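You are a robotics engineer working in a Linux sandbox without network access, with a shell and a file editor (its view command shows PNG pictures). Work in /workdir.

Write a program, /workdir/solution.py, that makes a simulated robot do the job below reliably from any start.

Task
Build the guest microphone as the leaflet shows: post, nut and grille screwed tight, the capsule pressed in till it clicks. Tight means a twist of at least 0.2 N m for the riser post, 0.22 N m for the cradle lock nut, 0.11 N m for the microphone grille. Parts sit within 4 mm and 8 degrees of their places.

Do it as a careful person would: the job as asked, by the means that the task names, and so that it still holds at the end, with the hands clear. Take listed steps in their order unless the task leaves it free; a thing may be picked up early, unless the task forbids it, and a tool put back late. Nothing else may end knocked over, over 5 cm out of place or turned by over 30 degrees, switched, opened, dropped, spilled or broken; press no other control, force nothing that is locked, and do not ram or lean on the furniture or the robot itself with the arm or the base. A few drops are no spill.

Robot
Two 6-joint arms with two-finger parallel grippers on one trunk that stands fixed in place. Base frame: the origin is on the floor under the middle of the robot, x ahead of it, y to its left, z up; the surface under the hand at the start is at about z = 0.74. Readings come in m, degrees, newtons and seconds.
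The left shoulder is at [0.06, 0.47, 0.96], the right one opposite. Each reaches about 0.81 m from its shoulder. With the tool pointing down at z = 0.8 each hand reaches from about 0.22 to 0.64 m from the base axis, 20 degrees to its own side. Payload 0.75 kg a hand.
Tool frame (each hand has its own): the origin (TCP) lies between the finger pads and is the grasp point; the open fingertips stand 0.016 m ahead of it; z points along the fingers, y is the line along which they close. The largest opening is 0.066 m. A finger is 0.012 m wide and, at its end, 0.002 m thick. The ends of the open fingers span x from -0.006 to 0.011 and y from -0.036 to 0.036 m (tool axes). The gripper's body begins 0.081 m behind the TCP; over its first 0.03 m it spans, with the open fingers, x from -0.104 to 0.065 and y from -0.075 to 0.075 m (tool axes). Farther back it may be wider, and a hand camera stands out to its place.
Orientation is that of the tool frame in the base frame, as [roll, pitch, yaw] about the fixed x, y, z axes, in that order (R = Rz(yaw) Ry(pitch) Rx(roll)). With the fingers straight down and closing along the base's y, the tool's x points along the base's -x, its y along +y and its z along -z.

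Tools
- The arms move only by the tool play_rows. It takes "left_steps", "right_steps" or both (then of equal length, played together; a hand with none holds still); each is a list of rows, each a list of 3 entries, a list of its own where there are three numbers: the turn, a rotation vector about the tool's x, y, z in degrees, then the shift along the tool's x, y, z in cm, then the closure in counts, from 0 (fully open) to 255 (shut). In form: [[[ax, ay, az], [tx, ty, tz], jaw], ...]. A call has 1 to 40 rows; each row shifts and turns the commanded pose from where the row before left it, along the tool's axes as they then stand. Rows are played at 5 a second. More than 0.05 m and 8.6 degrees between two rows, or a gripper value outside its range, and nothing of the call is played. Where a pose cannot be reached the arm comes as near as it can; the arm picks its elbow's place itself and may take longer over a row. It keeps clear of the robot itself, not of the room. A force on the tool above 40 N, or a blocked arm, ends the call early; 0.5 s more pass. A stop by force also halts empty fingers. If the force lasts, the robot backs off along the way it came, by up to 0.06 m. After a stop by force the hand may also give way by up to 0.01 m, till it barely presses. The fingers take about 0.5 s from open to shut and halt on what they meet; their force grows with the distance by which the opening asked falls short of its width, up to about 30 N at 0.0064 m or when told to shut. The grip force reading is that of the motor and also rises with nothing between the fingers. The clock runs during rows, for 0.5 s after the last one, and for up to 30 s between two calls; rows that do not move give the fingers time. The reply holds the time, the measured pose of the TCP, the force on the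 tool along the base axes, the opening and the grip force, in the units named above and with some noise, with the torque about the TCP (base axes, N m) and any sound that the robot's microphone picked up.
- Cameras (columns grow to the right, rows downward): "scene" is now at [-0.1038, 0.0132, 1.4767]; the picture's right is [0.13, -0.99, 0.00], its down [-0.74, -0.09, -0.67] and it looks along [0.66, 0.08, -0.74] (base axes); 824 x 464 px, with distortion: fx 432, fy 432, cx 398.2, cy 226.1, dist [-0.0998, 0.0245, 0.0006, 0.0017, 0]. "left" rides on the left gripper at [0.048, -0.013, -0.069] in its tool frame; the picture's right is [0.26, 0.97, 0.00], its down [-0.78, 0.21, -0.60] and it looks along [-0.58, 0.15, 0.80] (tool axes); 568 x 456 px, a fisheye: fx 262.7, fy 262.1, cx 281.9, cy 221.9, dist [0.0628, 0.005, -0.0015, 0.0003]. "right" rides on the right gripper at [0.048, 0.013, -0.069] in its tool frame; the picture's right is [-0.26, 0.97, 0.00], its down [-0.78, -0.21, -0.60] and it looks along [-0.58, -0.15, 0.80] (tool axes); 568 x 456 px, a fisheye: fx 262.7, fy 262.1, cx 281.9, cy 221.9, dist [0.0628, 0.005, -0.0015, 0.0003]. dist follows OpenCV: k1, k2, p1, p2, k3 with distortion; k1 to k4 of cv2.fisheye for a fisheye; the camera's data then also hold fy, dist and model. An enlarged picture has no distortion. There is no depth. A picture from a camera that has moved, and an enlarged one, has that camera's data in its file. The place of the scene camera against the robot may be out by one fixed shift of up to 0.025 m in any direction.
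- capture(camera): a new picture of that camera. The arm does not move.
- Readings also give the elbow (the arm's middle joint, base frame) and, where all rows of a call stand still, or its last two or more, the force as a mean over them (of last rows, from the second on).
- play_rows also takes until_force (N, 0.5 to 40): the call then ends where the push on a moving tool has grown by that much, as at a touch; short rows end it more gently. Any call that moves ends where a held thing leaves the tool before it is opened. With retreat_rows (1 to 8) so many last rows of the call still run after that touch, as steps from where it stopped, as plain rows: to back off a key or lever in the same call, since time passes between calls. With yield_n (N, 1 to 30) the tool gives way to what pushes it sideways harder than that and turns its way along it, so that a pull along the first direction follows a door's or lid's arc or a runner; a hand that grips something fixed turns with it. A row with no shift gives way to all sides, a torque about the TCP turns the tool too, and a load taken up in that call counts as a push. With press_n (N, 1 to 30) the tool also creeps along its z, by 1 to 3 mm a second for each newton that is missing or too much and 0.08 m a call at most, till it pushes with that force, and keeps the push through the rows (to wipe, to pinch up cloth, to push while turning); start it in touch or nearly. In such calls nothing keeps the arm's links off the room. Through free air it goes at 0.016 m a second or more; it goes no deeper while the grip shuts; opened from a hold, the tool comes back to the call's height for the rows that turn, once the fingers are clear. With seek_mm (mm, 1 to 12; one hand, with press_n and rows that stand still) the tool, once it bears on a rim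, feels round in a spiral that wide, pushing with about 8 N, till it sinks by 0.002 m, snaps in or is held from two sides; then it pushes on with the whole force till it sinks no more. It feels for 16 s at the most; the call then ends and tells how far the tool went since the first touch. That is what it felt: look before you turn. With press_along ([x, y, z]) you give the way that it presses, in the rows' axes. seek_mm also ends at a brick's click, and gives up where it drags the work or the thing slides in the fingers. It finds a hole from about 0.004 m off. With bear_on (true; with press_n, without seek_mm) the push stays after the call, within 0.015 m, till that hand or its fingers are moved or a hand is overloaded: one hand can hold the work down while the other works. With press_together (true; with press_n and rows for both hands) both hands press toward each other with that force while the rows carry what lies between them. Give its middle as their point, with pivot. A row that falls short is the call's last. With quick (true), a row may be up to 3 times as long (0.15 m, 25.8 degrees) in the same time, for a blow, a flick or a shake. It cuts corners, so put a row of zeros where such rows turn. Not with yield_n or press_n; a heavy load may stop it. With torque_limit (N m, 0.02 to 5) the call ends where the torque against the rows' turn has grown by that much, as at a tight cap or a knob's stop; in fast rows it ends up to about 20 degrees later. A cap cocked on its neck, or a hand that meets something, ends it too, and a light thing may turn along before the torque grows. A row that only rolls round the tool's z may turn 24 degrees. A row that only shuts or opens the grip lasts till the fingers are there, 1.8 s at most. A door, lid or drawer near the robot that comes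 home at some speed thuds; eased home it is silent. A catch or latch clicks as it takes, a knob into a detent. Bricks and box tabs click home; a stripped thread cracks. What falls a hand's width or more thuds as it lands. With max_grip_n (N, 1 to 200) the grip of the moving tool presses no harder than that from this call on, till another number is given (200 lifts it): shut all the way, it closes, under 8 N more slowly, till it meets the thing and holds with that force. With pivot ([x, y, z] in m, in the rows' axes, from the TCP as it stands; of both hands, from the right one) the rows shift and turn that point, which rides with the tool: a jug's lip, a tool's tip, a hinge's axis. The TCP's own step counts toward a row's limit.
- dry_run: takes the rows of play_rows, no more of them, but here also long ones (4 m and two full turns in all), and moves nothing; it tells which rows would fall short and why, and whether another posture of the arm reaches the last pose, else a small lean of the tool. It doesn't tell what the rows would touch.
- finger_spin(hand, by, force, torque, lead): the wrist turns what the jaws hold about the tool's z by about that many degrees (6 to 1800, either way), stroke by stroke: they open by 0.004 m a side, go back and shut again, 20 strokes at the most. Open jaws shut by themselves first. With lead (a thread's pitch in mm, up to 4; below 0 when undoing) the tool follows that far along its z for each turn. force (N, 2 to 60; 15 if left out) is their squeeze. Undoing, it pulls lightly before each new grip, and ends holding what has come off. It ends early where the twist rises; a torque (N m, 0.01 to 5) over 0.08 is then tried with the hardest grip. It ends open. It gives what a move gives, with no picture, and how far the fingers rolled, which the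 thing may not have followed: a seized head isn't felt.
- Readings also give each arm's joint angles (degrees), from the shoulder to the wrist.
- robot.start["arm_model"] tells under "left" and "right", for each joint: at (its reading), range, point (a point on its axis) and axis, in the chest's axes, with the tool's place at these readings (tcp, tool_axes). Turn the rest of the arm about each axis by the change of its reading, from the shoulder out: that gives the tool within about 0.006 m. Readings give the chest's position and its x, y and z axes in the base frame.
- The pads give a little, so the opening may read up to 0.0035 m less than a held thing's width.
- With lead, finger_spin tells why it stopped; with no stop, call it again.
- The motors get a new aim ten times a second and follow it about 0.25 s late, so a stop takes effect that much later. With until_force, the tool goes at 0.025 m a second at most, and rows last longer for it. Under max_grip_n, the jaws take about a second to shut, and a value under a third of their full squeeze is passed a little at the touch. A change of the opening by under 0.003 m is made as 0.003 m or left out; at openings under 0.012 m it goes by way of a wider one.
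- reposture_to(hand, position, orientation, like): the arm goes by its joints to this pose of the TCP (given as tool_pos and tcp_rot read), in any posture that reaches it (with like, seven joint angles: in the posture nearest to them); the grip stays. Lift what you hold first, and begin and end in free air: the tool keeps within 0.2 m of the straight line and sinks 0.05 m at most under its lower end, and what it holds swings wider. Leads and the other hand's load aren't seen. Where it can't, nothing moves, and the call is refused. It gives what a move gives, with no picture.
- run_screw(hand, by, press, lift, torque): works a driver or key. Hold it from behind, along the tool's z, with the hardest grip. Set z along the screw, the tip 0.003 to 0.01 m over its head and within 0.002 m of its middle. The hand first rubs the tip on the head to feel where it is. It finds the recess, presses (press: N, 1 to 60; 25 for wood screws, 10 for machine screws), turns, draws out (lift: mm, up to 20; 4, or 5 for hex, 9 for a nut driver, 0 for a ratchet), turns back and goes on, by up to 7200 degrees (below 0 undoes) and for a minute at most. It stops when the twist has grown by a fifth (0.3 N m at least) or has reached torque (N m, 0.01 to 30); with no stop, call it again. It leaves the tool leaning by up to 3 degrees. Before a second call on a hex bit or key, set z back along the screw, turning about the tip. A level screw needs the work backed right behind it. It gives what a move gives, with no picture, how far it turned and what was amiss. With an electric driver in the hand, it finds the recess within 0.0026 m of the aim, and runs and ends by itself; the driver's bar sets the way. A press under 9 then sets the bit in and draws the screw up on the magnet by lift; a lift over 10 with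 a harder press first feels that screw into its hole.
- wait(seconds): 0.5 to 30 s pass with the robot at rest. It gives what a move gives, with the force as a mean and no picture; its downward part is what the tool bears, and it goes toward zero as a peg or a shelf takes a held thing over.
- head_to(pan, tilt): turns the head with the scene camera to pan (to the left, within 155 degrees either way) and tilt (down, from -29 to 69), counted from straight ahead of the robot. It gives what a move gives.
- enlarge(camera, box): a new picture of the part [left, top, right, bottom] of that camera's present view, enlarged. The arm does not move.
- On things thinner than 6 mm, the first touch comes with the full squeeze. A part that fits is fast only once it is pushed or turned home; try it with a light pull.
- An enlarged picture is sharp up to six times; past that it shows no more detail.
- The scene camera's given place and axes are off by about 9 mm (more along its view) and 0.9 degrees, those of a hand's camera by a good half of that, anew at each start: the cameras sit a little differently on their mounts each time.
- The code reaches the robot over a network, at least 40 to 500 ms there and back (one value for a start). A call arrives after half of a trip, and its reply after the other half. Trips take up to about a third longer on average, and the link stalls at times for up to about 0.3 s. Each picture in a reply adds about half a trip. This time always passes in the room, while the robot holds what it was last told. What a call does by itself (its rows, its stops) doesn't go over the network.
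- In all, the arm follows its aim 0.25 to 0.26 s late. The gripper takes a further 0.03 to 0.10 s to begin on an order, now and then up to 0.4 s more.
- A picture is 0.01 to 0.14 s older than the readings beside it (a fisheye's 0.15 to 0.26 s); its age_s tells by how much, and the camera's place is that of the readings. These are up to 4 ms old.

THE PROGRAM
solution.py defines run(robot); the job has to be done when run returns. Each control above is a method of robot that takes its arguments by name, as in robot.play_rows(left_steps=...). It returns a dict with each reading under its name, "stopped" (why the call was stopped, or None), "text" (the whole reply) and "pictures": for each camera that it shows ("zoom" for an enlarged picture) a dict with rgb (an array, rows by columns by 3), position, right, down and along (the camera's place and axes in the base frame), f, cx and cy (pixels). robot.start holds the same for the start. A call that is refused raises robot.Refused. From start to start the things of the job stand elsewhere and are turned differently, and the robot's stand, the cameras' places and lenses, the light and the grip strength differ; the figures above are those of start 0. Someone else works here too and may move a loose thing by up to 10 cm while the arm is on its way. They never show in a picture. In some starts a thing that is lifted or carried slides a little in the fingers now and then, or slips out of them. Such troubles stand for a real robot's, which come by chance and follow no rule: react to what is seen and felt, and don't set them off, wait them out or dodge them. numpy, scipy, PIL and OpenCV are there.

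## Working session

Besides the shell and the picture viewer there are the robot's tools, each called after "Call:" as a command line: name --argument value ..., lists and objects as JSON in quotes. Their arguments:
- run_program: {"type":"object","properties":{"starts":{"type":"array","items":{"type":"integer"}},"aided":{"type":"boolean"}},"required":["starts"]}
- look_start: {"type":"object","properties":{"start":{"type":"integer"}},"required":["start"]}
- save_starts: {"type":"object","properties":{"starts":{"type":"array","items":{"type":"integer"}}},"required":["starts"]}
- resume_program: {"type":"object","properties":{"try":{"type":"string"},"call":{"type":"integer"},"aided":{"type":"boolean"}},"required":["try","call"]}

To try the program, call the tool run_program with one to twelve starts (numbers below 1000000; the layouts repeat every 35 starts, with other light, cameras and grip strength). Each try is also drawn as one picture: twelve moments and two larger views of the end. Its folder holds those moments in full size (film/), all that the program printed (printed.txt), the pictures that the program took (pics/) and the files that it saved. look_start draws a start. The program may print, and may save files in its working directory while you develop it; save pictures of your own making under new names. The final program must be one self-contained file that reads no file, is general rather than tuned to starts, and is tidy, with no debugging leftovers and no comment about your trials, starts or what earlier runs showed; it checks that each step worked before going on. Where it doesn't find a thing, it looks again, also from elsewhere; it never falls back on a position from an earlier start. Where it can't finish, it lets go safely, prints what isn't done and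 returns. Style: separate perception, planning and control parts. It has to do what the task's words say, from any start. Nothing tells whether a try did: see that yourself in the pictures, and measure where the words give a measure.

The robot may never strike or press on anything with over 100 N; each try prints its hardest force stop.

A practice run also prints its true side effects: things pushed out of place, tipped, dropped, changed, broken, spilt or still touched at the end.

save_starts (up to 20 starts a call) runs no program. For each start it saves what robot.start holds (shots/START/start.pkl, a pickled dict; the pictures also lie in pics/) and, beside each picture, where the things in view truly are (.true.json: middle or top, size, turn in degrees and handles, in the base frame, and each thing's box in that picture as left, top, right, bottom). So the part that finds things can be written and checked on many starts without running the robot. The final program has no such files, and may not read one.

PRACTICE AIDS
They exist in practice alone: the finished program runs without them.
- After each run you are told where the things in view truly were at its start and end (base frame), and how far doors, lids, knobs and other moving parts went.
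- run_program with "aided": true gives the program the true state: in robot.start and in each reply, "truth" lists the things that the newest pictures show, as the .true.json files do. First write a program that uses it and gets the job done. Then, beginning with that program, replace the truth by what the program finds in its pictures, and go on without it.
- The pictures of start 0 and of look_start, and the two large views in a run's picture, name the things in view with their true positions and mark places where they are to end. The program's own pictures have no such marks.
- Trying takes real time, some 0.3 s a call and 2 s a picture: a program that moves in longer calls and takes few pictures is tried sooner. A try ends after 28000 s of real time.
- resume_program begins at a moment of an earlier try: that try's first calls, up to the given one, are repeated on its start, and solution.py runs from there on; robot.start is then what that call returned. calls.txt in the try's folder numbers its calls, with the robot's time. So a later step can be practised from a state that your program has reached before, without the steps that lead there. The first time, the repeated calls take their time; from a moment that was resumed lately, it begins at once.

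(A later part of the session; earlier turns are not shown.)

```bash
cd /workdir/dev
cat src/i_grasps.py src/h_paths.py; cat ed.py; grep -h "examine o" ../runs/042_start{0,3,7,16}/dbg.txt | awk '{k=$3 (($0 ~ /misfit/)?"@":""); a[k]=a[k]" "$4} END{for(k in a) print k, a[k]}' | python3 -c "
import sys,numpy as np
for l in sorted(sys.stdin):
    w=l.split(); v=np.array(w[1:],float); print(w[0],len(v),np.sort(v)[:4],np.median(v))"
```

```text
# =============================================================================
# Planning: grasps and regrasps
# =============================================================================

HOVER = 0.035
LEANS = range(-160, 161, 5)


class Grasp:
    """One way to hold a part at a stand: the hand's pose in the part's frame, its opening and its cost."""

    def __init__(self, stand, arm, grip, lean, pose, opening, cost):
        self.stand, self.arm, self.grip, self.lean = stand, arm, grip, lean
        self.pose, self.opening, self.cost = pose, opening, cost

    def shun(self):
        """Makes grasps like this one dearer from now on."""
        self.arm.failures[self.stand.name, self.lean // 30] += 1


class Stand:
    """A pose of a part, which the hand comes down to from rise above, and the grasps that it allows."""

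    def __init__(self, rooms, name, pose, rise=HOVER, cost=0.0, final=False):
        self.rooms, self.name, self.pose, self.rise, self.cost, self.final = rooms, name, pose, rise, cost, final
        self.known = {}

    def grasp(self, hand, kind):
        """The cheapest grasp of a kind, or None."""
        if (hand, kind) not in self.known:
            self.known[hand, kind] = self.best_grasp(self.rooms[hand], *kind)
        return self.known[hand, kind]

    def best_grasp(self, room, grip, rank, lean, headings):
        if self.final and grip.makeshift:
            return None
        options, penalty = [], 0.15 * rank + 0.5 * grip.makeshift + 0.4 * room.arm.failures[self.name, lean // 30]
        for heading in headings:
            pose = grasp_pose(grip, rank, lean, heading)
            hand = self.pose @ pose
            if hand[2, 2] < -0.15 and abs(hand[2, 1]) < 0.4:
                stops = reachable(room.arm, hand, self.rise)
                if stops:
                    margin = min(joint_margin(joints) for joints in stops)
                    options.append((6 / (margin + 2) + 6 * hand[2, 1] ** 2 + penalty, stops, pose))
        best = None
        for cost, stops, pose in sorted(options, key=lambda option: option[0]):
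            if best and best.cost < cost + 0.35:
                break
            for spare, extra in ((11 * MM, 0), (6 * MM, 1)):
                opening, clearance = min(grip.width + spare, FULL_GAP), 0.015
                for joints in stops:
                    if clearance > 2 * MM:
                        clearance = room.clearance(joints, opening, clearance)
                if clearance > 2 * MM:
                    total = cost + extra + 4 * MM / clearance
                    if not best or total < best.cost:
                        best = Grasp(self, room.arm, grip, lean, pose, opening, total)
                if clearance > 2 * MM or clearance < -3 * MM:
                    break
        return best


@cache
def grasp_pose(grip, rank, lean, heading):
    return leaning([grip.x, 0, grip.heights[rank]], heading, lean) @ make_pose(-GRIP_POINT)


def grasp_kinds(grips, symmetric):
    """The grasps of a part, grouped into those that its symmetry makes alike."""
    return [(grip, rank, lean, headings) for grip in grips for rank in range(len(grip.heights)) for lean in LEANS
            for headings in ([grip.headings] if symmetric else [(each,) for each in grip.headings])]


def reachable(arm, pose, rise):
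    """The joint angles at a pose and above it, if the arm can come straight down to it."""
    stops = []
    for share in (0, 1, 0.4):
        stops.append(arm.model.joints(shifted(pose, share * rise * UP)))
        if joint_margin(stops[-1]) < 2 or abs(stops[-1] - stops[0]).max() > 50:
            return None
    return stops


def free_spots(world, name, hand, count):
    """Places on the board with room about them, at an easy reach of a hand."""
    grid = twist_grid((0, 0.11, 0.015), (1, 0.35, 0.015))[:, :3] + world["board"].place
    cloud = np.vstack([apply(body.pose, body.shape.cloud[::3]) for body in world.others("board", name)])
    room = cKDTree(cloud[:, :2]).query(grid[:, :2])[0] - SHAPES[name].radius
    reach = np.linalg.norm((grid - shoulder(hand))[:, :2], axis=1)
    scores = np.where(room > 8 * MM, 1 + np.minimum(room, 0.05) / 0.05 - ((reach - 0.43) / 0.2) ** 2, 0)
    return grid[best_apart(scores, grid, 0.07, count)]


def side_stands(world, rooms, name):
    """Stands at which a part may be set down to take it anew."""
    stands = []
    for hand in SIDES:
        for spot in free_spots(world, name, hand, 2):
            for rest in resting_poses(name):
                upright, lying = rest[2, 2] > 0.99, abs(rest[2, 2]) < 0.5
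                yaws = range(0, 360, 60) if lying or name == "cradle" else (0, 45) if name == "flag" else (0,)
                for yaw in yaws if upright or lying else ():
                    pose = make_pose(spot, rot_z(azimuth(spot - shoulder(hand)) + yaw)) @ rest
                    stands.append(Stand({hand: rooms[hand]} if lying else rooms, name, pose, cost=2.0 + 0.5 * lying))
    return stands


def plan_move(start, goals, sides):
    """The first move of the cheapest way from a stand to one of the goals: the grasps at its two ends."""
    kinds, order = grasp_kinds(GRIPS[start.name], start.name != "cradle"), itertools.count()
    queue, done = [(0.0, next(order), 0.0, start, None, None)], set()
    while queue:
        _, _, spent, stand, target, first = heapq.heappop(queue)
        if target is None:
            if stand.final:
                return first
            if stand not in done:
                done.add(stand)
                for target in (*goals, *sides):
                    ahead = spent + target.cost + (1 if target.final else 2.5)
                    heapq.heappush(queue, (ahead, next(order), spent, stand, target, first))
        elif target not in done:
            move = cheapest_move(stand, target, kinds)
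            if move:
                spent += move[0].cost + move[1].cost + target.cost
                heapq.heappush(queue, (spent + 1.5 * (not target.final), next(order), spent, target, None, first or move))
    return None


def cheapest_move(source, target, kinds):
    """The cheapest grasp that two stands share, as it is at each."""
    lead = target if target.final else source
    best, least = None, np.inf
    options = [(lead.grasp(hand, kind), hand, kind) for hand in SIDES if hand in source.rooms and hand in target.rooms
               for kind in kinds]
    for grasp, hand, kind in sorted((option for option in options if option[0]), key=lambda option: option[0].cost):
        if grasp.cost + 0.7 > least:
            break
        move = source.grasp(hand, kind), target.grasp(hand, kind)
        if all(move) and move[0].cost + move[1].cost < least:
            best, least = move, move[0].cost + move[1].cost
    return best


def aligned(arm, hand, goal):
    """The hand pose near a planned one that brings what the arm holds to a goal."""
    part, name = hand @ arm.in_hand, arm.held.name
    rotation = rot_between(part[:3, 2], goal[:3, 2])
    if name in PERIODS:
        turn = wrap(azimuth(goal[:3, :3].T @ rotation @ part[:3, 0]), PERIODS[name])
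        rotation = rot_vec(-turn * goal[:3, 2]) @ rotation
    return shifted(turned(hand, rotation, part[:3, 3]), goal[:3, 3] - part[:3, 3])


# =============================================================================
# Planning: clearance and paths
# =============================================================================

class Room:
    """The obstacles of one arm, as clouds of points."""

    def __init__(self, world, arm, bodies):
        self.world, self.arm = world, arm
        bodies = [body for body in bodies if body.name != "board"]
        self.clouds = [apply(body.pose, body.shape.cloud) for body in bodies]
        self.clouds = [cloud[cloud[:, 2] > min(BOARD_Z, cloud[:, 2].max()) - MM] for cloud in self.clouds]
        self.middles = np.array([body.middle for body in bodies])
        self.radii = np.array([body.shape.radius for body in bodies])

    def gap_to(self, shape, pose, enough):
        """The clearance of a shape from the things, the surfaces and the bounds of the work space."""
        corners = apply(pose, shape.corners)
        x, y, z = (corners - self.world["board"].place).T
        plate = np.maximum(corners[:, 0] - 0.19, corners[:, 2] - 0.87)
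        clutter = np.max([y + 0.50, 0.10 - x, z - 0.09, 0.7 * (z + y + 0.505)], axis=0)
        least = min(enough, (corners[:, 2] - self.world.ground(corners, 8 * MM)).min() + 1.5 * MM,
                    0.61 - y.max(), 0.27 - x.max(), plate.min(), clutter.min())
        local = inverse(pose)
        near = np.flatnonzero(shape.distance(apply(local, self.middles)) - self.radii < least)
        if len(near):
            least = min(least, shape.distance(apply(local, np.vstack([self.clouds[k] for k in near]))).min())
        return least

    def clearance(self, joints, gap, enough=0.03, load=None):
        """The least clearance of the arm, counting the bulky links as larger than they are."""
        forearm, pose = self.arm.model.links(joints)
        least = self.gap_to(PALMS[self.arm.hand], pose, enough + 4 * MM) - 4 * MM
        pieces = [(body.shape, body.pose, 0) for body in finger_bodies(pose, gap)] + [(FOREARM, forearm, 10 * MM)]
        if load is not None:
            pieces.append((load.shape, pose @ load.pose, 0))
        for shape, at, extra in pieces:
            if least > 0:
                least = self.gap_to(shape, at, least + extra) - extra
        return least

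    def route(self, start, end, gap, load=None):
        """The shortest path in the joints from start to end that keeps well clear, or as well as can be."""
        ends = [(self.arm.model.pose(joints)[:3, 3], self.clearance(joints, gap, 0.04, load)) for joints in (start, end)]

        def lack(joints):
            """The share of the allowance that is used up. Near the ends, less clearance is asked for."""
            place = self.arm.model.pose(joints)[:3, 3]
            need = min(0.03, *(min(0.8 * free, free) + 0.3 * np.linalg.norm(place - at) for at, free in ends))
            return (need - self.clearance(joints, gap, max(need, MM), load)) / (0.6 * max(need, 0) + 3 * MM)

        stops = [start, end, *detours(start, end)]
        queue, done = [(0.0, 0.0, (0,), True)], set()
        while queue:
            _, spent, path, checked = heapq.heappop(queue)
            here = stops[path[-1]]
            if path[-1] in done:
                continue
            if not checked:
                worst = 0.0
                for joints in np.linspace(here, stops[path[-2]], int(joint_span(here, stops[path[-2]]) / 2.5) + 2)[:-1]:
                    worst = max(worst, lack(joints)) if worst < 1 else worst
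                if worst < 1:
                    spent += 250 * max(worst - 0.1, 0)
                    heapq.heappush(queue, (spent + joint_span(here, end), spent, path, True))
            elif here is end:
                return [stops[k] for k in path[1:]]
            else:
                done.add(path[-1])
                for k, stop in enumerate(stops):
                    ahead = spent + joint_span(here, stop) + 2
                    heapq.heappush(queue, (ahead + joint_span(stop, end), ahead, (*path, k), False))
        raise Trouble(f"the {self.arm.hand} arm finds no clear way")


def joint_span(a, b):
    return np.linalg.norm((b - a) * [1, 1, 1, 0.4, 0.5, 0.3])


def detours(start, end):
    """Postures that a path may go by: its ends with the arm raised or drawn in, and blends of the two."""
    draw = np.random.default_rng(0).uniform
    blends = start + draw(size=(30, 6)) * (end - start) + draw([-20, -45, -15, 0, 0, 0], [20, -10, 30, 0, 0, 0], (30, 6))
    raised = [joints + [0, -lift, bend, 0, 0, 0] for joints in (start, end)
              for lift, bend in ((5, 0), (10, 0), (18, 0), (30, 0), (0, -10), (12, 12), (30, 25))]
    return np.clip([*raised, *blends], JOINT_LOW, JOINT_HIGH)
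def sub(f,*pairs):
    f='/workdir/dev/'+f; s=open(f).read()
    for a,b in zip(pairs[::2],pairs[1::2]):
        assert s.count(a)==1,(f,a,s.count(a)); s=s.replace(a,b)
    open(f,'w').write(s)
def cut(f,a,b,new):
    """replace from a up to (not including) b"""
    f='/workdir/dev/'+f; s=open(f).read(); assert s.count(a)==1,(f,a,s.count(a)); i=s.index(a); j=s.index(b,i+1) if b else len(s)
    open(f,'w').write(s[:i]+new+s[j:])
barrel 4 [0.71 0.74 0.79 0.82] 0.765
barrel@ 12 [0.66 0.72 0.73 0.75] 0.765
bush 8 [0.59 0.59 0.7  0.7 ] 0.72
bush@ 17 [0.67 0.67 0.67 0.67] 0.87
capsule 5 [0.81 0.81 0.83 0.84] 0.83
capsule@ 16 [0.7  0.7  0.72 0.73] 0.78
cradle 5 [0.71 0.73 0.74 0.76] 0.74
cradle@ 14 [0.71 0.73 0.74 0.77] 0.78
flag 5 [0.82 0.88 0.9  0.91] 0.9
flag@ 16 [0.87 0.87 0.87 0.87] 0.9
grille 4 [0.71 0.74 0.75 0.8 ] 0.745
grille@ 33 [0.7  0.7  0.71 0.71] 0.76
nut 4 [0.75 0.84 0.87 0.88] 0.855
nut@ 53 [0.7  0.72 0.73 0.74] 0.8
post 8 [0.56 0.58 0.6  0.62] 0.635
post@ 52 [0.66 0.68 0.69 0.69] 0.73
ring 4 [0.86 0.86 0.88 0.9 ] 0.87
ring@ 8 [0.81 0.84 0.85 0.85] 0.87
washer 4 [0.8  0.83 0.84 0.85] 0.835
washer@ 10 [0.74 0.74 0.76 0.76] 0.825
windscreen 4 [0.81 0.88 0.9  0.96] 0.89
windscreen@ 10 [0.51 0.56 0.57 0.6 ] 0.78
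```

```bash
cd /workdir; sed -n '/checkpoint cradle/,$p' runs/042_start14/dbg.txt | grep -v "stops so far: 1'\]" | sed -n '56,80p' | cut -c1-200; echo; for s in 0 3 7 16; do echo "== $s"; sed -n '/checkpoint nut/,$p' runs/042_start$s/dbg.txt | grep -E "^\*\*|>>|^move|^press|^swivel|wring|END" | sed -e 's/foot:\[[^]]*\]y[-0-9]*t0//' -e 's/post:\[[^]]*\]//' | cut -c1-150 | awk '{printf "%s | ", $0} /^\*\*/{print ""}' | cut -c1-420; echo; done
```

```text
  !! Trouble the left arm was stopped: stopped in row 5 (left hand): the arm was blocked (hand on something outside); the commanded pose is now the measured one
 put_back <left nut final=False lean 49 cam 0.7 h10.0 c1.0 [ -30   51   62  -55   47 -101]> [440 t805]
  lower 6.0..-2.0 got -1.3 s29.4 F15
>> Trying again: the left arm was stopped: stopped in row 5 (left hand): the arm was blocked (hand on something outside); the commanded pose is now the measured one.
recover [450 t821]
 review [453 t825]
  seek foot
  survey nut
move nut [459 t832]
 plan_move None cpu3
 !! Trouble no grasp of the nut is free
>> Trying again: no grasp of the nut is free.
recover [459 t832]
 review [459 t832]
move nut [463 t840]
 plan_move None cpu3
 !! Trouble no grasp of the nut is free
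>> Trying again: no grasp of the nut is free.
recover [463 t840]
 review [463 t840]
move nut [467 t846]
 plan_move None
 !! Trouble no grasp of the nut is free
>> Trying again: no grasp of the nut is free.
recover [467 t846]

== 0
move bush [909 t1766] | press bush 0.032 0.8655 [930 t1810] | pressed [ 0.4 -1.6 37.4]F0 [-0.8 -2.3 37. ]F0 [-0.5 -2. 36.2]F5 [-1.2 -2.7 33. ]F8 [-2.1 -3.5 25.4]F5 [-1.7 -3. 24.7]F11 [-0.9 -2. 24.8]F17 [-0.7 -1.8 | ** bush misfit s0.5 h-0.1 t0.6 y0.0  bush:[  2 -56 103]y-114t0 | 
move barrel [955 t1853] | ** barrel misfit s0.4 h-0.8 t0.2 y0.0  barrel:[  2 -56 120]y-98t0 | 
move flag [995 t1924] | ** flag misfit s0.9 h-0.3 t0.3 y0.6  flag:[  0 -57 139]y-88t0 | 
move ring [1035 t1986] | ** ring misfit s0.6 h-0.0 t0.3 y0.0  ring:[  2 -56 160]y123t0 | 
move capsule [1072 t2050] | press capsule 0 [1102 t2105] | pressed [-0.7 0. 30.6]F1 [-1.1 0. 30.4]F4 [-2.5 -1.3 30.5]F2 [-2. -1.3 30.1]F5 [-2. -0.6 29.9]F9 [-2. -0.6 29.4]F13 [-2.1 -0.8 28.9]F17 [-1.6 -0.4 28. | ** capsule misfit s0.4 h0.1 t2.7 y0.0  capsule:[  1 -56 185]y-93t0 | 
move grille [1121 t2137] |  wring idle0.04 0.02/0.06 0.03/0.04 0.03/0.05 0.06/0.04 0.01/-0.02 0.02/0.07 0.07/0.03 0.06/0.02 0.10/0.09 0.14/0.14 0.18/0.16  y76t0 cradle:[ 0 -4 98 | ** grille misfit s0.3 h0.4 t0.5 y0.0  grille:[  1 -55 193]y176t0 | 
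swivel flag [1249 t2413] | move windscreen [1264 t2440] | ** windscreen misfit s0.9 h-0.0 t0.6 y0.0  windscreen:[  3 -56 206]y34t1 | 
END t 2503.7 cpu 106  washer:[ 1  1 28]y-110t0 y76t0 cradle:[ 0 -4 98]y-89t0 nut:[  0   0 106]y104t0 bush:[  2 -56 103]y-114t0 barrel:[  1 -56 120]y-1 | 

== 3
move bush [750 t1448] | press bush 0.032 0.8657 [772 t1481] | pressed [-1.4 -1.4 35. ]F0 [-1.4 -1.4 34.8]F3 [-1.4 -1.2 34.6]F5 [-2.2 0.1 31.6]F5 [-2.2 0.3 31.1]F10 [-1.5 -0.1 29.1]F11 [-1.  0.2 27.9]F12 [-0.3 -0. | ** bush misfit s0.1 h0.2 t0.5 y0.0  bush:[ -9 -55 104]y-74t1 | 
move barrel [799 t1520] | ** barrel misfit s1.1 h-0.5 t0.3 y0.0  barrel:[-10 -54 120]y179t1 | 
move flag [833 t1579] | >> Trying again: the fingers have not closed on the flag. | move flag [851 t1610] | ** flag misfit s0.9 h-0.4 t0.7 y0.5  flag:[ -9 -55 139]y-99t0 | 
move ring [895 t1677] | ** ring misfit s0.6 h0.1 t0.1 y0.0  ring:[ -9 -54 160]y56t0 | 
move capsule [933 t1737] | >> Trying again: the fingers do not get round the capsule. | move capsule [949 t1766] | press capsule 0 [990 t1838] | pressed [-1.7 -1.5 30.1]F1 [-2.7 -1.4 30.1]F1 [-3. -1. 29.8]F3 [-2.8 -1.1 29.5]F8 [-2.9 -0.8 29.5]F9 [-3.5 -0.7 29.1]F12 [-2.9 -1.3 29.1]F16 [-3.6 -0. | ** capsule misfit s0.6 h0.1 t1.7 y0.0  capsule:[ -9 -54 185]y51t0 | 
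move grille [1011 t1872] |  wring idle-0.01 -0.03/-0.01 0.00/0.03 -0.01/0.01 -0.01/0.05 0.01/-0.04 0.02/0.09 0.03/0.04 0.01/0.04 0.03/0.03 0.05/0.05 0.05/-0.04  y101t0 cradle:[- |  wring idle0.05 0.01/0.04 0.05/-0.03 0.01/-0.05 0.04/-0.03 -0.01/0.00 0.00/0.02 0.03/0.06 0.02/0.01 0.02/0.06 0.04/-0.01 0.04/0.02  y101t0 cradle:[-1  |  wring idle0.02 -0.02/0.03 -0.01/0.01 -0.05/-0.02 -0.03/0.08 -0.01/0.05 -0.01/0.02 0.03
swivel flag [1198 t2217] | move windscreen [1198 t2217] | ** windscreen misfit s2.2 h-0.1 t1.8 y0.0  windscreen:[ -4 -56 207]y6t1 | 
END t 2280.2 cpu 122  washer:[ 0  1 28]y-12t0 y101t0 cradle:[-1 -4 98]y-96t0 nut:[  0   0 106]y-27t0 bush:[ -6 -55 103]y-71t0 barrel:[ -6 -55 120]y-17 | 

== 7
move bush [827 t1538] | press bush 0.032 0.8658 [856 t1583] | pressed [-0.1 1.3 35.3]F-0 [-1.4 -0.1 36. ]F-0 [-1.1 0.2 35.3]F2 [-0.9 -0.7 33.2]F4 [-0.8 -0.7 33. ]F8 [-1.1 -1. 31.7]F8 [-0.8 -0.8 31.2]F11 [-0.7 -0. | ** bush misfit s0.3 h0.3 t0.3 y0.0  bush:[  4 -55 103]y145t0 | 
move barrel [882 t1620] | ** barrel misfit s0.1 h-0.4 t0.1 y0.0  barrel:[  4 -55 120]y-134t0 | 
move flag [918 t1674] | ** flag misfit s0.7 h-0.3 t0.5 y0.2  flag:[  4 -54 139]y-85t0 | 
move ring [953 t1726] | ** ring misfit s0.7 h0.0 t0.1 y0.0  ring:[  5 -54 160]y116t0 | 
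move capsule [981 t1774] | press capsule 0 [1003 t1812] | pressed [-0.2 0.1 32.4]F1 [-0. -0.6 30.5]F0 [-0.3 -0.8 29.8]F1 [-0.2 -0.9 29.4]F4 [-0.1 -0.8 29.3]F6 [-0.2 -0.8 29.4]F10 [-0.3 -0.9 29.2]F13 [-0.7 -1. | ** capsule misfit s0.5 h0.3 t0.7 y0.0  capsule:[  5 -54 185]y164t0 | 
move grille [1022 t1840] |  wring idle0.00 0.12/0.11 0.02/0.11 0.09/0.12 0.10/0.16 0.16/0.19 0.28/0.28  y56t0 cradle:[ 0 -3 98]y-84t0 barrel:[  7 -55 120]y-128t0 grille:[  7 -55 | ** grille misfit s0.4 h0.5 t0.1 y0.0  grille:[  7 -55 193]y176t0 | 
swivel flag [1183 t2177] | move windscreen [1199 t2203] | press windscreen 0.022 0.9809 [1234 t2257] | pressed [-3.3 -2.4 51. ]F0 [-4. -3.5 50. ]F-1 [-3.7 -3.2 49.7]F-1 [-3.4 -3. 48.5]F2  windscreen:[  7 -56 206]y58t1 | ** windscreen misfit s1.9 h-0.2 t0.9 y0.0  windscreen:[  7 -56 206]y58t1 | 
END t 2292.4 cpu 112  washer:[ 1 -1 28]y-148t0 y56t0 cradle:[ 0 -3 98]y-84t0 nut:[  0   0 106]y133t0 bush:[  6 -55 103]y146t0 barrel:[  7 -55 120]y-13 | 

== 16
move bush [677 t1256] | move bush [705 t1298] | press bush 0.032 0.8657 [734 t1341] | pressed [ 2.8 0.6 37.8]F2 [ 1.5 -0.3 35.3]F4 [ 1.6 -0.3 35.2]F5 [ 1.6 -0.4 35.1]F7 [ 1.3 -0.6 34.1]F9 [ 0.9 -0.9 32.3]F10 [ 1.5 -0.4 31.9]F11 [ 1.7 -0 | ** bush misfit s0.5 h0.3 t0.9 y0.0  bush:[  1 -56 104]y176t1 | 
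move barrel [762 t1379] | ** barrel misfit s0.4 h-0.7 t0.7 y0.0  barrel:[  1 -56 120]y70t0 | 
move flag [809 t1459] | ** flag misfit s0.8 h-0.3 t0.1 y0.6  flag:[  2 -56 139]y-89t0 | 
move ring [849 t1510] | ** ring misfit s0.6 h0.0 t0.1 y0.0  ring:[  2 -55 160]y-126t0 | 
move capsule [877 t1556] | press capsule 0 [904 t1597] | pressed [-0.9 0.3 32.8]F1 [-1.4 -0.1 30.2]F0 [-1.2 -0.1 29.8]F1 [-1.1 -0.3 29.6]F4 [-1.1 -0.4 29.4]F9 [-1.8 -0.8 28.8]F15 [-2.1 -1. 28.6]F14 [-2.2 -0. | ** capsule misfit s0.3 h0.2 t1.3 y0.0  capsule:[  2 -56 185]y-103t0 | 
move grille [925 t1626] |  wring idle-0.02 -0.03/0.04 -0.01/0.04 0.02/-0.03 -0.04/-0.06 -0.02/-0.03 -0.02/0.04 0.02/0.05 0.08/0.04 0.08/0.12 0.18/0.17 0.21/0.21  y95t0 cradle:[ | ** grille misfit s0.5 h0.3 t0.1 y0.0  grille:[  2 -55 193]y-117t0 | 
swivel flag [1079 t1923] | move windscreen [1079 t1923] | ** windscreen misfit s1.2 h-0.2 t0.7 y0.0  windscreen:[  3 -55 206]y-7t1 | 
END t 1967.3 cpu 102  washer:[ 0 -1 28]y158t0 y95t0 cradle:[ 0 -4 98]y-88t0 nut:[  0   0 106]y-42t0 bush:[  2 -56 103]y178t0 barrel:[  2 -55 120]y69t0 | 
```

```bash
cd /workdir; sed -n '/checkpoint washer/,$p' runs/042_start4/dbg.txt | grep -v "stops so far: [0-9]*'\]" | awk '/tug/{n++} n>=12' | sed -e 's/ cradle:.*//' | cut -c1-190 | head -48; sed -n '/^def fit/,$p' dev/src/d_vision.py; cat dev/src/f_finder.py
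```

```text
 tug 21.3/-0.04 20.7/-0.13 20.2/-0.02 20.7/0.02 21.0/0.09 21.3/0.03 21.6/0.05 21.3/-0.09 h-0.1 foot:[453  39 772]y-91t0 post:[ 0  0 73]y69t0
  seek post
 examine o024 post 0.70 err [ 0 -1  0] tilt 0/0 yaw 69 misfit s0.6 h0.2 t0.4 y0.0
 tug 21.6/-0.01 21.0/-0.07 20.4/-0.07 20.4/-0.07 20.7/0.13 21.3/0.10 21.6/0.01 21.6/0.01 h-0.5 foot:[453  39 772]y-91t0 post:[ 0  0 73]y66t0
  seek post
 examine o025 post 0.72 err [-1  0  0] tilt 0/0 yaw 66 misfit s0.7 h0.2 t0.4 y0.0
 tug 21.6/-0.03 21.3/0.01 20.7/-0.09 20.2/-0.09 20.4/0.16 21.0/0.21 21.3/0.01 21.6/0.02 h0.0 foot:[453  39 772]y-91t0 post:[ 0  0 73]y63t0
  seek post
 examine o026 post 0.70 err [-1  0  0] tilt 0/0 yaw 63 misfit s0.6 h0.2 t0.3 y0.0
 !! Trouble the post does not come tight
>> Trying again: the post does not come tight.
recover [624 t1085]
 review [627 t1091]
run_down post 0.0008 [631 t1099]
tighten post [631 t1099]
 plan_orbit <orbit left lean 55 23..-27>
 examine o027 post 0.74 err [-1  0  1] tilt 0/0 yaw 63 misfit s0.8 h0.6 t0.4 y0.0
 tug 21.6/-0.02 21.6/-0.07 21.0/-0.12 20.2/-0.08 20.2/0.01 20.7/0.08 21.3/0.17 21.6/-0.02 h0.3 foot:[453  39 772]y-92t0 post:[ 0  0 73]y61t0
  seek post
 examine o028 post 0.68 err [0 0 0] tilt 0/0 yaw 61 misfit s0.5 h0.3 t0.3 y0.0
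 tug 21.6/-0.08 21.6/-0.05 21.3/-0.10 20.7/-0.11 20.2/0.07 20.7/0.12 21.3/0.07 21.3/0.06 h-0.0 foot:[452  39 772]y-92t0 post:[ 0  0 73]y58t0
  seek post
 examine o029 post 0.69 err [0 0 0] tilt 0/0 yaw 58 misfit s0.5 h0.3 t0.3 y0.0
 tug 21.6/0.10 21.6/-0.01 21.3/-0.10 20.7/-0.06 20.4/-0.06 20.4/0.12 21.0/0.15 21.3/-0.01 h-0.3 foot:[452  39 772]y-92t0 post:[ 0  0 73]y56t0
  seek post
 examine o030 post 0.69 err [-1  0  0] tilt 0/0 yaw 56 misfit s0.4 h0.2 t0.3 y0.0
 tug 21.3/0.06 21.6/-0.07 21.6/-0.04 21.0/-0.11 20.4/-0.14 20.2/0.04 20.7/0.11 21.3/0.11 h-0.3 foot:[452  39 772]y-92t0 post:[ 0  0 73]y54t0
  seek post
 examine o031 post 0.71 err [-1  0  0] tilt 0/0 yaw 54 misfit s0.6 h0.2 t0.3 y0.0
 tug 21.3/0.06 21.6/0.02 21.6/-0.03 21.3/-0.06 20.7/-0.11 20.2/-0.08 20.7/0.11 21.0/0.16 h0.1 foot:[452  39 772]y-92t0 post:[ 0  0 73]y52t0
  seek post
 examine o032 post 0.70 err [-1  0  0] tilt 0/0 yaw 52 misfit s0.7 h0.2 t0.4 y0.0
 # 810 play_rows ['stopped in row 3 (left hand): the held thing left the tool; the commanded pose is now the measured one']
 tug 21.0/0.11 21.6/0.02 21.6/-0.03 21.6/-0.07 21.0/-0.07 20.2/-0.09 20.4/0.04 20.7/0.13 h-0.4 foot:[452  39 772]y-92t0 post:[ 0  0 73]y50t0
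  seek post
 examine o033 post 0.69 err [-1  1  0] tilt 0/0 yaw 50 misfit s0.5 h0.2 t0.3 y0.0
 tug 21.0/0.01 21.3/0.07 21.6/-0.04 21.6/-0.11 21.3/-0.08 20.4/-0.12 20.2/-0.05 20.7/0.18 h-0.4 foot:[452  40 772]y-92t0 post:[ 0  0 73]y48t0
  seek post
 examine o034 post 0.71 err [-2  0  0] tilt 0/0 yaw 48 misfit s0.5 h0.2 t0.4 y0.0
 tug 20.7/0.17 21.0/0.07 21.6/0.04 21.6/-0.03 21.3/-0.03 20.7/-0.01 20.2/-0.01 20.4/0.13 h-0.4 foot:[451  40 772]y-92t0 post:[ 0  0 73]y46t0
  seek post
 examine o035 post 0.73 err [-1  0  0] tilt 0/0 yaw 45 misfit s0.6 h0.2 t0.4 y0.0
 tug 20.4/0.11 21.0/0.07 21.3/0.10 21.6/-0.00 21.3/-0.07 21.0/-0.10 20.4/-0.05 20.2/0.02 h-0.3 foot:[451  40 772]y-92t0 post:[ 0  0 73]y43t0
  seek post
 examine o036 post 0.73 err [-1  0  0] tilt 0/0 yaw 43 misfit s0.5 h0.2 t0.3 y0.0
 tug 20.2/0.08 20.7/0.19 21.3/0.16 21.6/0.01 21.6/-0.03 21.3/-0.06 20.7/-0.13 20.2/-0.04 h-0.5 foot:[451  41 772]y-92t0 post:[ 0  0 73]y41t0
 examine o037 post 0.74 err [-1  0  0] tilt 0/0 yaw 41 misfit s0.6 h0.2 t0.3 y0.0
 tug 20.2/0.03 20.7/0.11 21.3/0.07 21.6/0.01 21.6/-0.05 21.3/-0.06 21.0/-0.07 20.2/0.00 h-0.5 foot:[451  41 772]y-92t0 post:[ 0  0 73]y39t0
def fit(views, bodies, blockers, free, reach, spacing=5.0, priors=None):
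    """Moves the free bodies and mounts till the outlines of the bodies lie on picture edges.

    free maps each to the spread of its offset about its prior, by default its present
    offset. reach is how far the outlines may be off at first. Returns the covariance
    of each one's twist.
    """
    movers = sorted(free, key=lambda body: -len(body.chain()))
    priors = [(priors or {}).get(body, body.offset) for body in movers]
    stiffness = np.zeros((6 * len(movers),) * 2)
    for i, body in enumerate(movers):
        stiffness[6 * i:6 * i + 6, 6 * i:6 * i + 6] = information(free[body])
    normal, last = stiffness, False
    while not last:
        last = reach <= 0.6 * MM
        terms = []
        for view in views:
            outline = Outline(view, bodies, blockers, spacing)
            if len(outline.points):
                slack = outline.slack()
                width = np.maximum(slack, 0.5 * reach / view.pixel_size(outline.points)).clip(0, 25)
                offsets, clarity = outline.edges(int(np.ceil(2.2 * np.percentile(width, 90))))
                flow = np.hstack([np.einsum("ni,nij->nj", outline.across, outline.flow(body)) for body in movers])
                terms.append((flow, offsets, clarity * outline.weights[:, None], slack, width))
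        if not terms:
            break
        flow, offsets, clarity, slack, width = (np.concatenate(column) for column in zip(*terms))
        strayed = np.concatenate([twist_between(body.placed(prior), body.pose) for prior, body in zip(priors, movers)])
        twist = np.zeros(len(strayed))
        for narrowing in (1, 0.85, 0.7, 0.55, 0.45):
            scale = np.maximum(slack, width * narrowing)[:, None]
            weights = clarity * np.exp(-0.5 * ((offsets - (flow @ twist)[:, None]) / scale) ** 2)
            pick = weights.argmax(axis=1)[:, None]
            weights = (np.take_along_axis(weights, pick, 1) / (2 * scale) ** 2)
            normal = stiffness + flow.T @ (flow * weights)
            twist = np.linalg.solve(normal, flow.T @ (np.take_along_axis(offsets, pick, 1) * weights)[:, 0]
                                    - stiffness @ strayed)
        for i, body in enumerate(movers):
            body.pose = nudged(body.pose, twist[6 * i:6 * i + 6])
        reach *= 0.45
    covariance = np.linalg.inv(normal)
    return {body: covariance[6 * i:6 * i + 6, 6 * i:6 * i + 6] for i, body in enumerate(movers)}


def information(deviation):
    """The inverse covariance of a twist, from six standard deviations or from a covariance."""
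    return np.diag(1 / np.maximum(deviation, 1e-6) ** 2) if np.ndim(deviation) == 1 else np.linalg.inv(deviation)


def twist_grid(*ranges):
    """All twists from (index, limit, step) ranges of their components."""
    axes = [np.arange(-int(limit / step), int(limit / step) + 1) * step for _, limit, step in ranges]
    twists = np.zeros((np.prod([len(axis) for axis in axes]), 6))
    twists[:, [index for index, _, _ in ranges]] = np.stack(np.meshgrid(*axes), axis=-1).reshape(-1, len(axes))
    return twists


def best_apart(scores, twists, apart, count):
    """The best few twists that differ from each other by at least the given twist."""
    scores, chosen = scores.copy(), []
    while len(chosen) < count and scores.max() > 0:
        chosen.append(scores.argmax())
        scores[(abs(twists - twists[chosen[-1]]) <= apart).all(axis=1)] = 0
    return chosen



# =============================================================================
# Perception: finding a part that may lie anywhere
# =============================================================================

def tint_match(view, name, tone):
    """How well colours of the picture suit a part, from 0 to 1."""
    mean, deviation = TINTS[name]
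    red, green, blue = np.moveaxis(np.log(tone) - view.board_tone, -1, 0)
    return np.exp(-0.5 * (((np.stack([red - green, blue - green, green], -1) - mean) / deviation) ** 2).sum(axis=-1))


def belief(views, body, blockers):
    """How well the edges and the colours of the pictures bear out a part at its pose, from 0 to 1."""
    matches = [np.zeros(1)]
    for view in views:
        eye, points = view.mount.place, apply(body.pose, body.shape.cloud)
        points = points[view.shows(view.project(points))]
        for other in filter(view.may_show, blockers):
            if other is not body:
                points = points[other.depth(eye, points - eye) > 1]
        if len(points):
            matches.append(tint_match(view, body.name, view.sample(view.tone, view.project(points)[None])[0]))
    return quality(views, [body], blockers) * min(1, np.concatenate(matches).mean() / 0.22)


def leads(view, world, known, name, count):
    """Pixels with scores, about which edges in a part's colour run both ways and nothing known explains them."""
    cell = 4
    open_ = cv2.dilate(tint_match(view, name, view.tone[::cell, ::cell]), np.ones((3, 3)))
    unknown = np.ones_like(open_)
    for body in filter(view.may_show, known):
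        for solid in body.shape.solids if body.name not in ("board", "foot") else ():
            hull = cv2.convexHull((view.project(apply(body.pose, solid.corners())) / cell).round().astype(np.int32))
            cv2.fillConvexPoly(unknown, hull, 0.7 if body.name in FIXTURES else 0.3)
    for pixel in Outline(view, known, [], cell).pixels:
        cv2.circle(unknown, (pixel / cell).round().astype(int).tolist(), 1, 0, -1)
    open_ *= unknown
    pixels = cell * np.indices(open_.shape)[::-1].reshape(2, -1).T
    places = view.on_plane(pixels, BOARD_Z + 0.02)
    outside = world.outside(places).clip(0)
    size = 0.55 * SHAPES[name].radius / np.median(view.pixel_size(places))
    edges = np.array([cv2.GaussianBlur(way[1:-1, 1:-1] * open_, (0, 0), size / cell) for way in view.edge_map(cell)])
    scores = np.sqrt(edges[:4] * edges[4:]).mean(axis=0).ravel() / (1 + (outside / 0.06) ** 2)
    scores *= (scores > 0.004) & (outside < 0.25)
    return [(scores[k], pixels[k]) for k in best_apart(scores, pixels, 2.2 * size, count)]


def guesses(view, name, pixel, rest):
    """The likeliest poses, with scores, of a part that rests in a certain way about a pixel."""
    shape = SHAPES[name]
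    size = float(view.pixel_size(view.on_plane(pixel, BOARD_Z))[0])
    cell = int(np.clip(2.5 * MM / size, 3, 7))
    twists = twist_grid(*((axis, shape.radius + 2 * MM, 0.8 * cell * size) for axis in (0, 1)))
    period = PERIODS.get(name, 0) if abs(rest[2, 2]) > 0.99 else 360
    height = apply(rest, shape.middle)[2]
    place, found = view.on_plane(pixel, BOARD_Z + height)[0] - height * UP, []
    for yaw in np.linspace(0, period, int(np.radians(period) * shape.radius / (8 * MM)) + 1, endpoint=False):
        body = Body(name, shape, make_pose(place, rot_z(yaw)) @ rest)
        scores = Outline(view, [body], [], 2 * cell).scan(body, twists, cell)
        found.append((scores.max(), nudged(body.pose, twists[scores.argmax()])))
    return sorted(found, key=lambda guess: -guess[0])


def rest_on_ground(world, body, eye):
    """Slides a part along the line of sight till it bears on the table, the board or the foot."""
    ray, cloud = body.middle - eye, apply(body.pose, body.shape.cloud)
    for level in (TABLE_Z, BOARD_Z, FOOT_Z):
        shift = ray * (level - apply(body.pose, body.shape.corners)[:, 2].min()) / min(ray[2], -1e-3)
        ground = np.where(world.over_foot(cloud + shift), FOOT_Z, world.ground(cloud + shift, -3 * MM))
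        if (ground - (cloud + shift)[:, 2]).max() < 4 * MM:
            break
    body.pose = shifted(body.pose, shift)


def match_part(view, world, known, name, pixel, tries):
    """The belief in a part that is placed where it best explains the picture about a pixel, and its pose."""
    by_rest = [guesses(view, name, pixel, rest) for rest in resting_poses(name)]
    options = sorted(itertools.chain(*by_rest), key=lambda guess: -guess[0])
    blockers, results = [body for body in known if body.name != "board"], []
    flat, any_way = spread([4, 4, 0.1], [0.1, 0.1, 6]), spread([5, 5, 0.5], [15, 15, 6])
    for (_, pose), deviation in [*((guess, flat) for guess in options[:tries]), (by_rest[0][0], flat),
                                 (by_rest[0][0], any_way), (options[0], any_way)]:
        body = Body(name, SHAPES[name], pose)
        rest_on_ground(world, body, view.mount.place)
        if deviation is flat or abs(world.outside(body.middle)) < body.shape.radius:
            search([view], [body], blockers, body, deviation, 1 if deviation is flat else 3, 1500)
            rest_on_ground(world, body, view.mount.place)
            fit([view], [body], blockers, {body: deviation / 3}, MM)
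            share = view.shows(view.project(apply(body.pose, body.shape.corners))).mean() * world.likelihood(body)
            results.append((share * belief([view], body, blockers), body.pose))
    return max(results, key=lambda result: result[0])


def find_part(views, world, known, name, tries=6):
    """The belief in the likeliest pose of a part in any of the views, and that pose."""
    best = 0.0, None
    options = [(score, view, pixel) for view in views for score, pixel in leads(view, world, known, name, tries)]
    for _, view, pixel in sorted(options, key=lambda option: -option[0])[:tries]:
        best = max(best, match_part(view, world, known, name, pixel, 3), key=lambda result: result[0])
        if best[0] > 0.7:
            break
    return best
```

```bash
cd /workdir; sed -n '/^def quality/,/^def fit/p' dev/src/d_vision.py; grep -n "pause\|effort\|push=" dev/src/*.py | cut -c1-150; cat dev/mock.py; sed -n '/checkpoint washer/,$p' runs/042_start4/dbg.txt | grep -v "stops so far: [0-9]*'\]" | grep -E "tug|!!|#" | sed -e 's/ cradle:.*//' -e 's/tug.*foot/tug foot/' | awk 'NR>30' | cut -c1-150 | uniq -w 18 | head -24
```

```text
dev/src/k_arm.py:118:    def follow(self, path, speed=1.0, learn=1.0, pause=0, rest=1, push=0.0, **options):
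dev/src/k_arm.py:119:        """Goes along a path of joint angles, easing in and out, after a pause of some rows.
dev/src/k_arm.py:131:        aims, last = [self.aim] * pause, self.joints
dev/src/k_arm.py:143:    def effort(self, force, torque=(0, 0, 0), point=None):
dev/src/m_fitter.py:54:                arm.follow(orbit.arc(point, orbit.first, orbit.last), 0.8, learn=0, push=arm.effort(-2 * UP))
dev/src/m_fitter.py:86:            arm.follow(orbit.arc(point, start, end), 0.5, learn=0, push=arm.effort(-2 * UP))
dev/src/m_fitter.py:100:            arm.follow(orbit.arc(point, start, end), 0.5, learn=0, push=arm.effort(-5 * UP), rest=1)
dev/src/m_fitter.py:196:            arm.glide(aim, learn=0, push=arm.effort(-force * UP, point=before), rest=2)
"""kinematic mock: exercises the code paths and the planners"""
import sys,pickle,time,traceback,numpy as np
import dv
from dv import M
globals().update({k:v for k,v in M.__dict__.items() if not k.startswith('__')})
np.set_printoptions(precision=2,suppress=True,linewidth=200)
F0=pickle.load(open('f0.pkl','rb'))
class Fake:
    class Refused(Exception): pass
    def __init__(s):
        s.pose={h:tool_pose(h,tool_joints(h,leaning([0.30,0.42*SIDES[h],1.07],0,0))) for h in SIDES}; s.gap={h:.066 for h in SIDES}; s.t=0; s.n=0; s.width=0; s.start=s.reply(); s.text=''
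    def reply(s):
        r=dict(text=getattr(s,'text',''),stopped=None)
        for h,p in s.pose.items(): r.update({h+'_tool_pos':p[:3,3],h+'_tcp_rot':Rotation.from_matrix(p[:3,:3]).as_euler('xyz',degrees=True),h+'_finger_gap':s.gap[h],h+'_finger_force':0,h+'_ft_force':[0,0,0],h+'_moment':[0,0,0]})
        return r
    def play_rows(s,**k):
        s.n+=1
        for h in SIDES:
            for v,t,j in k.get(h+'_steps',()):
                assert np.linalg.norm(v)<8.6 and np.linalg.norm(t)<5
                s.pose[h]=s.pose[h]@make_pose(np.array(t)/100,rot_vec(v)); s.gap[h]=max(.066*(1-j/255),s.width if k.get('max_grip_n',200)<200 else min(s.gap[h],s.width)); s.t+=.2
        s.t+=.8; return s.reply()
M.Arm.PLAY=np.zeros(6)
def brief(x): return f'{x.arm.hand[0]}{x.lean}/{angle_between((x.stand.pose@x.pose)[:3,2],-UP):.0f}c{x.cost:.1f}'
def go(start):
    R=Fake(); J=Job(R); log=[]
    T=pickle.load(open(f'/workdir/runs/031_start{start}/data.pkl','rb'))['truth']
    W=J.sight.world=World(np.r_[T['board']['centre'][:2],.75]); W.put('foot',make_pose(np.r_[T['foot']['centre'][:2],.75]))
    for n in PARTS: W.put(n,[x[2] for x in F0[n] if x[0]==start][0])
    J.prepare=lambda:None; J.sight.locate=lambda a:None; J.sight.examine=lambda *a,**k:.8; J.review=lambda:None
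    def wrapm(name,pre=None,post=None):
        f=getattr(J,name)
        def g(*a,**k):
            if pre: pre(*a)
            r=f(*a,**k)
            if post: post(r,*a)
            return r
        setattr(J,name,g)
    def w(x): R.width=x
    wrapm('grasp',lambda g:(w(g.grip.width*(not g.grip.pinch)),log.append(g.stand.name+':'+brief(g))),lambda r,g: r or log.append('NOGRASP'))
    wrapm('insert',lambda g,goal:log.append('>'+brief(g))); wrapm('set_down',lambda g:log.append(f'>side{g.stand.pose[2,2]:.0f}'+brief(g)))
    wrapm('hold_barrel',lambda:w(.0244))
    def meas(a,n): W[n].pose=W.on_seat(n,max(J.height(n)-.0012,0))
    wrapm('measure',None,lambda r,a,n:meas(a,n))
    wrapm('take_orbit',None,lambda o,*a:log.append(f'orb{o.arm.hand[0]}{o.lean}/{o.span:.0f}'))
    for n in('tug','wring'):
        f=getattr(J,n); setattr(J,n,lambda *a,f=f:f(*a) or True)
    def bi(n,f=W.build_in):
        f(n)
        if n=='cradle': W[n].pose=turned(W[n].pose,rot_z(-12),W[n].place)
        if n=='grille': W['flag'].pose=turned(W['flag'].pose,rot_z(20),W['flag'].place)
        log.append('\n ')
    W.build_in=bi
    ph=J.press_home
    def press_home(n):
        if PARTS[n].slides: W[n].pose=W.on_seat(n,.008)
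        ph(n)
    J.press_home=press_home
    t=time.process_time()
    try: J.assemble(); J.stand_down()
    except Exception: log.append(traceback.format_exc()[-250:])
    print('==',start,f'sim {R.t:.0f} calls {R.n} cpu {time.process_time()-t:.0f}\n ',' '.join(log).replace('\n  ','| '),flush=True)
for s in sys.argv[1:]: go(int(s))
 tug foot:[450  41 772]y-93t0 post:[ 0  0 73]y37t0
 tug foot:[450  42 772]y-93t0 post:[ 0  0 73]y35t0
 !! Trouble the post does not come tight
 tug foot:[450  42 772]y-93t0 post:[ 0  0 73]y33t0
 tug foot:[449  42 772]y-93t0 post:[ 0  0 73]y28t0
 tug foot:[449  43 772]y-93t0 post:[ 0  0 73]y25t0
 tug foot:[448  44 772]y-94t0 post:[ 0  0 73]y16t0
 tug foot:[447  44 772]y-94t0 post:[ 0  0 73]y12t0
 tug foot:[447  45 772]y-94t0 post:[ 0  0 73]y9t0
 !! Trouble the post does not come tight
 tug foot:[447  45 772]y-94t0 post:[ 0  0 73]y7t0
 tug foot:[446  45 772]y-95t0 post:[ 0  0 73]y1t0
 tug foot:[446  46 772]y-95t0 post:[ 0  0 73]y-3t0
 tug foot:[445  46 772]y-95t0 post:[ 0  0 73]y-7t0
 tug foot:[445  47 772]y-95t0 post:[ 0  0 73]y-7t0
 tug foot:[444  47 772]y-96t0 post:[ 0  0 73]y-7t0
 !! Trouble the post does not come tight
 tug foot:[444  47 772]y-96t0 post:[ 0  0 73]y-7t0
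 tug foot:[443  48 772]y-96t0 post:[ 0  0 73]y-8t0
 tug foot:[442  49 772]y-96t0 post:[ 0  0 73]y-8t0
 tug foot:[441  50 772]y-97t0 post:[ 0  0 73]y-8t0
 !! Trouble the post does not come tight
 tug foot:[440  51 772]y-97t0 post:[ 0  0 73]y-9t0
 tug foot:[440  52 772]y-98t0 post:[ 0  0 73]y-9t0
```

```bash
cd /workdir; grep -n "foot:\[" runs/042_start4/dbg.txt | sed -e 's/ post:.*//' -e 's/:.*foot:/ /' | awk 'NR>52' | tr '\n' ' ' | cut -c1-900; echo; grep -n -B1 "^def search" -A32 dev/src/d_vision.py | cut -d- -f2- | head -50; grep -n -A8 "^def quality" dev/src/d_vision.py
```

```text
210 [446  46 772]y-95t0 213 [445  46 772]y-95t0 216 [445  46 772]y-95t0 219 [445  46 772]y-95t0 222 [445  47 772]y-95t0 225 [444  47 772]y-96t0 228 [444  47 772]y-96t0 242 [444  47 772]y-96t0 245 [444  47 772]y-96t0 248 [443  48 772]y-96t0 251 [443  48 772]y-96t0 254 [443  48 772]y-96t0 257 [443  48 772]y-96t0 260 [442  49 772]y-96t0 263 [442  49 772]y-96t0 266 [442  49 772]y-97t0 269 [442  49 772]y-97t0 272 [441  50 772]y-97t0 275 [441  50 772]y-97t0 278 [441  50 772]y-97t0 281 [441  50 772]y-97t0 295 [440  51 772]y-97t0 298 [440  51 772]y-97t0 301 [440  51 772]y-97t0 304 [440  52 772]y-98t0 307 [439  52 772]y-98t0 310 [439  52 772]y-98t0 313 [439  52 772]y-98t0 316 [439  53 772]y-98t0 320 [435  55 772]y-99t0 324 [435  56 772]y-99t0 327 [434  56 772]y-99t0 330 [434  56 772]y-99t0 333 [434  56 772]y-99t0 336 [434  57 772]y-100t0 350 [434  57 772]y-100t0 352 [433  57 772]y-100t0 355 [433 
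```

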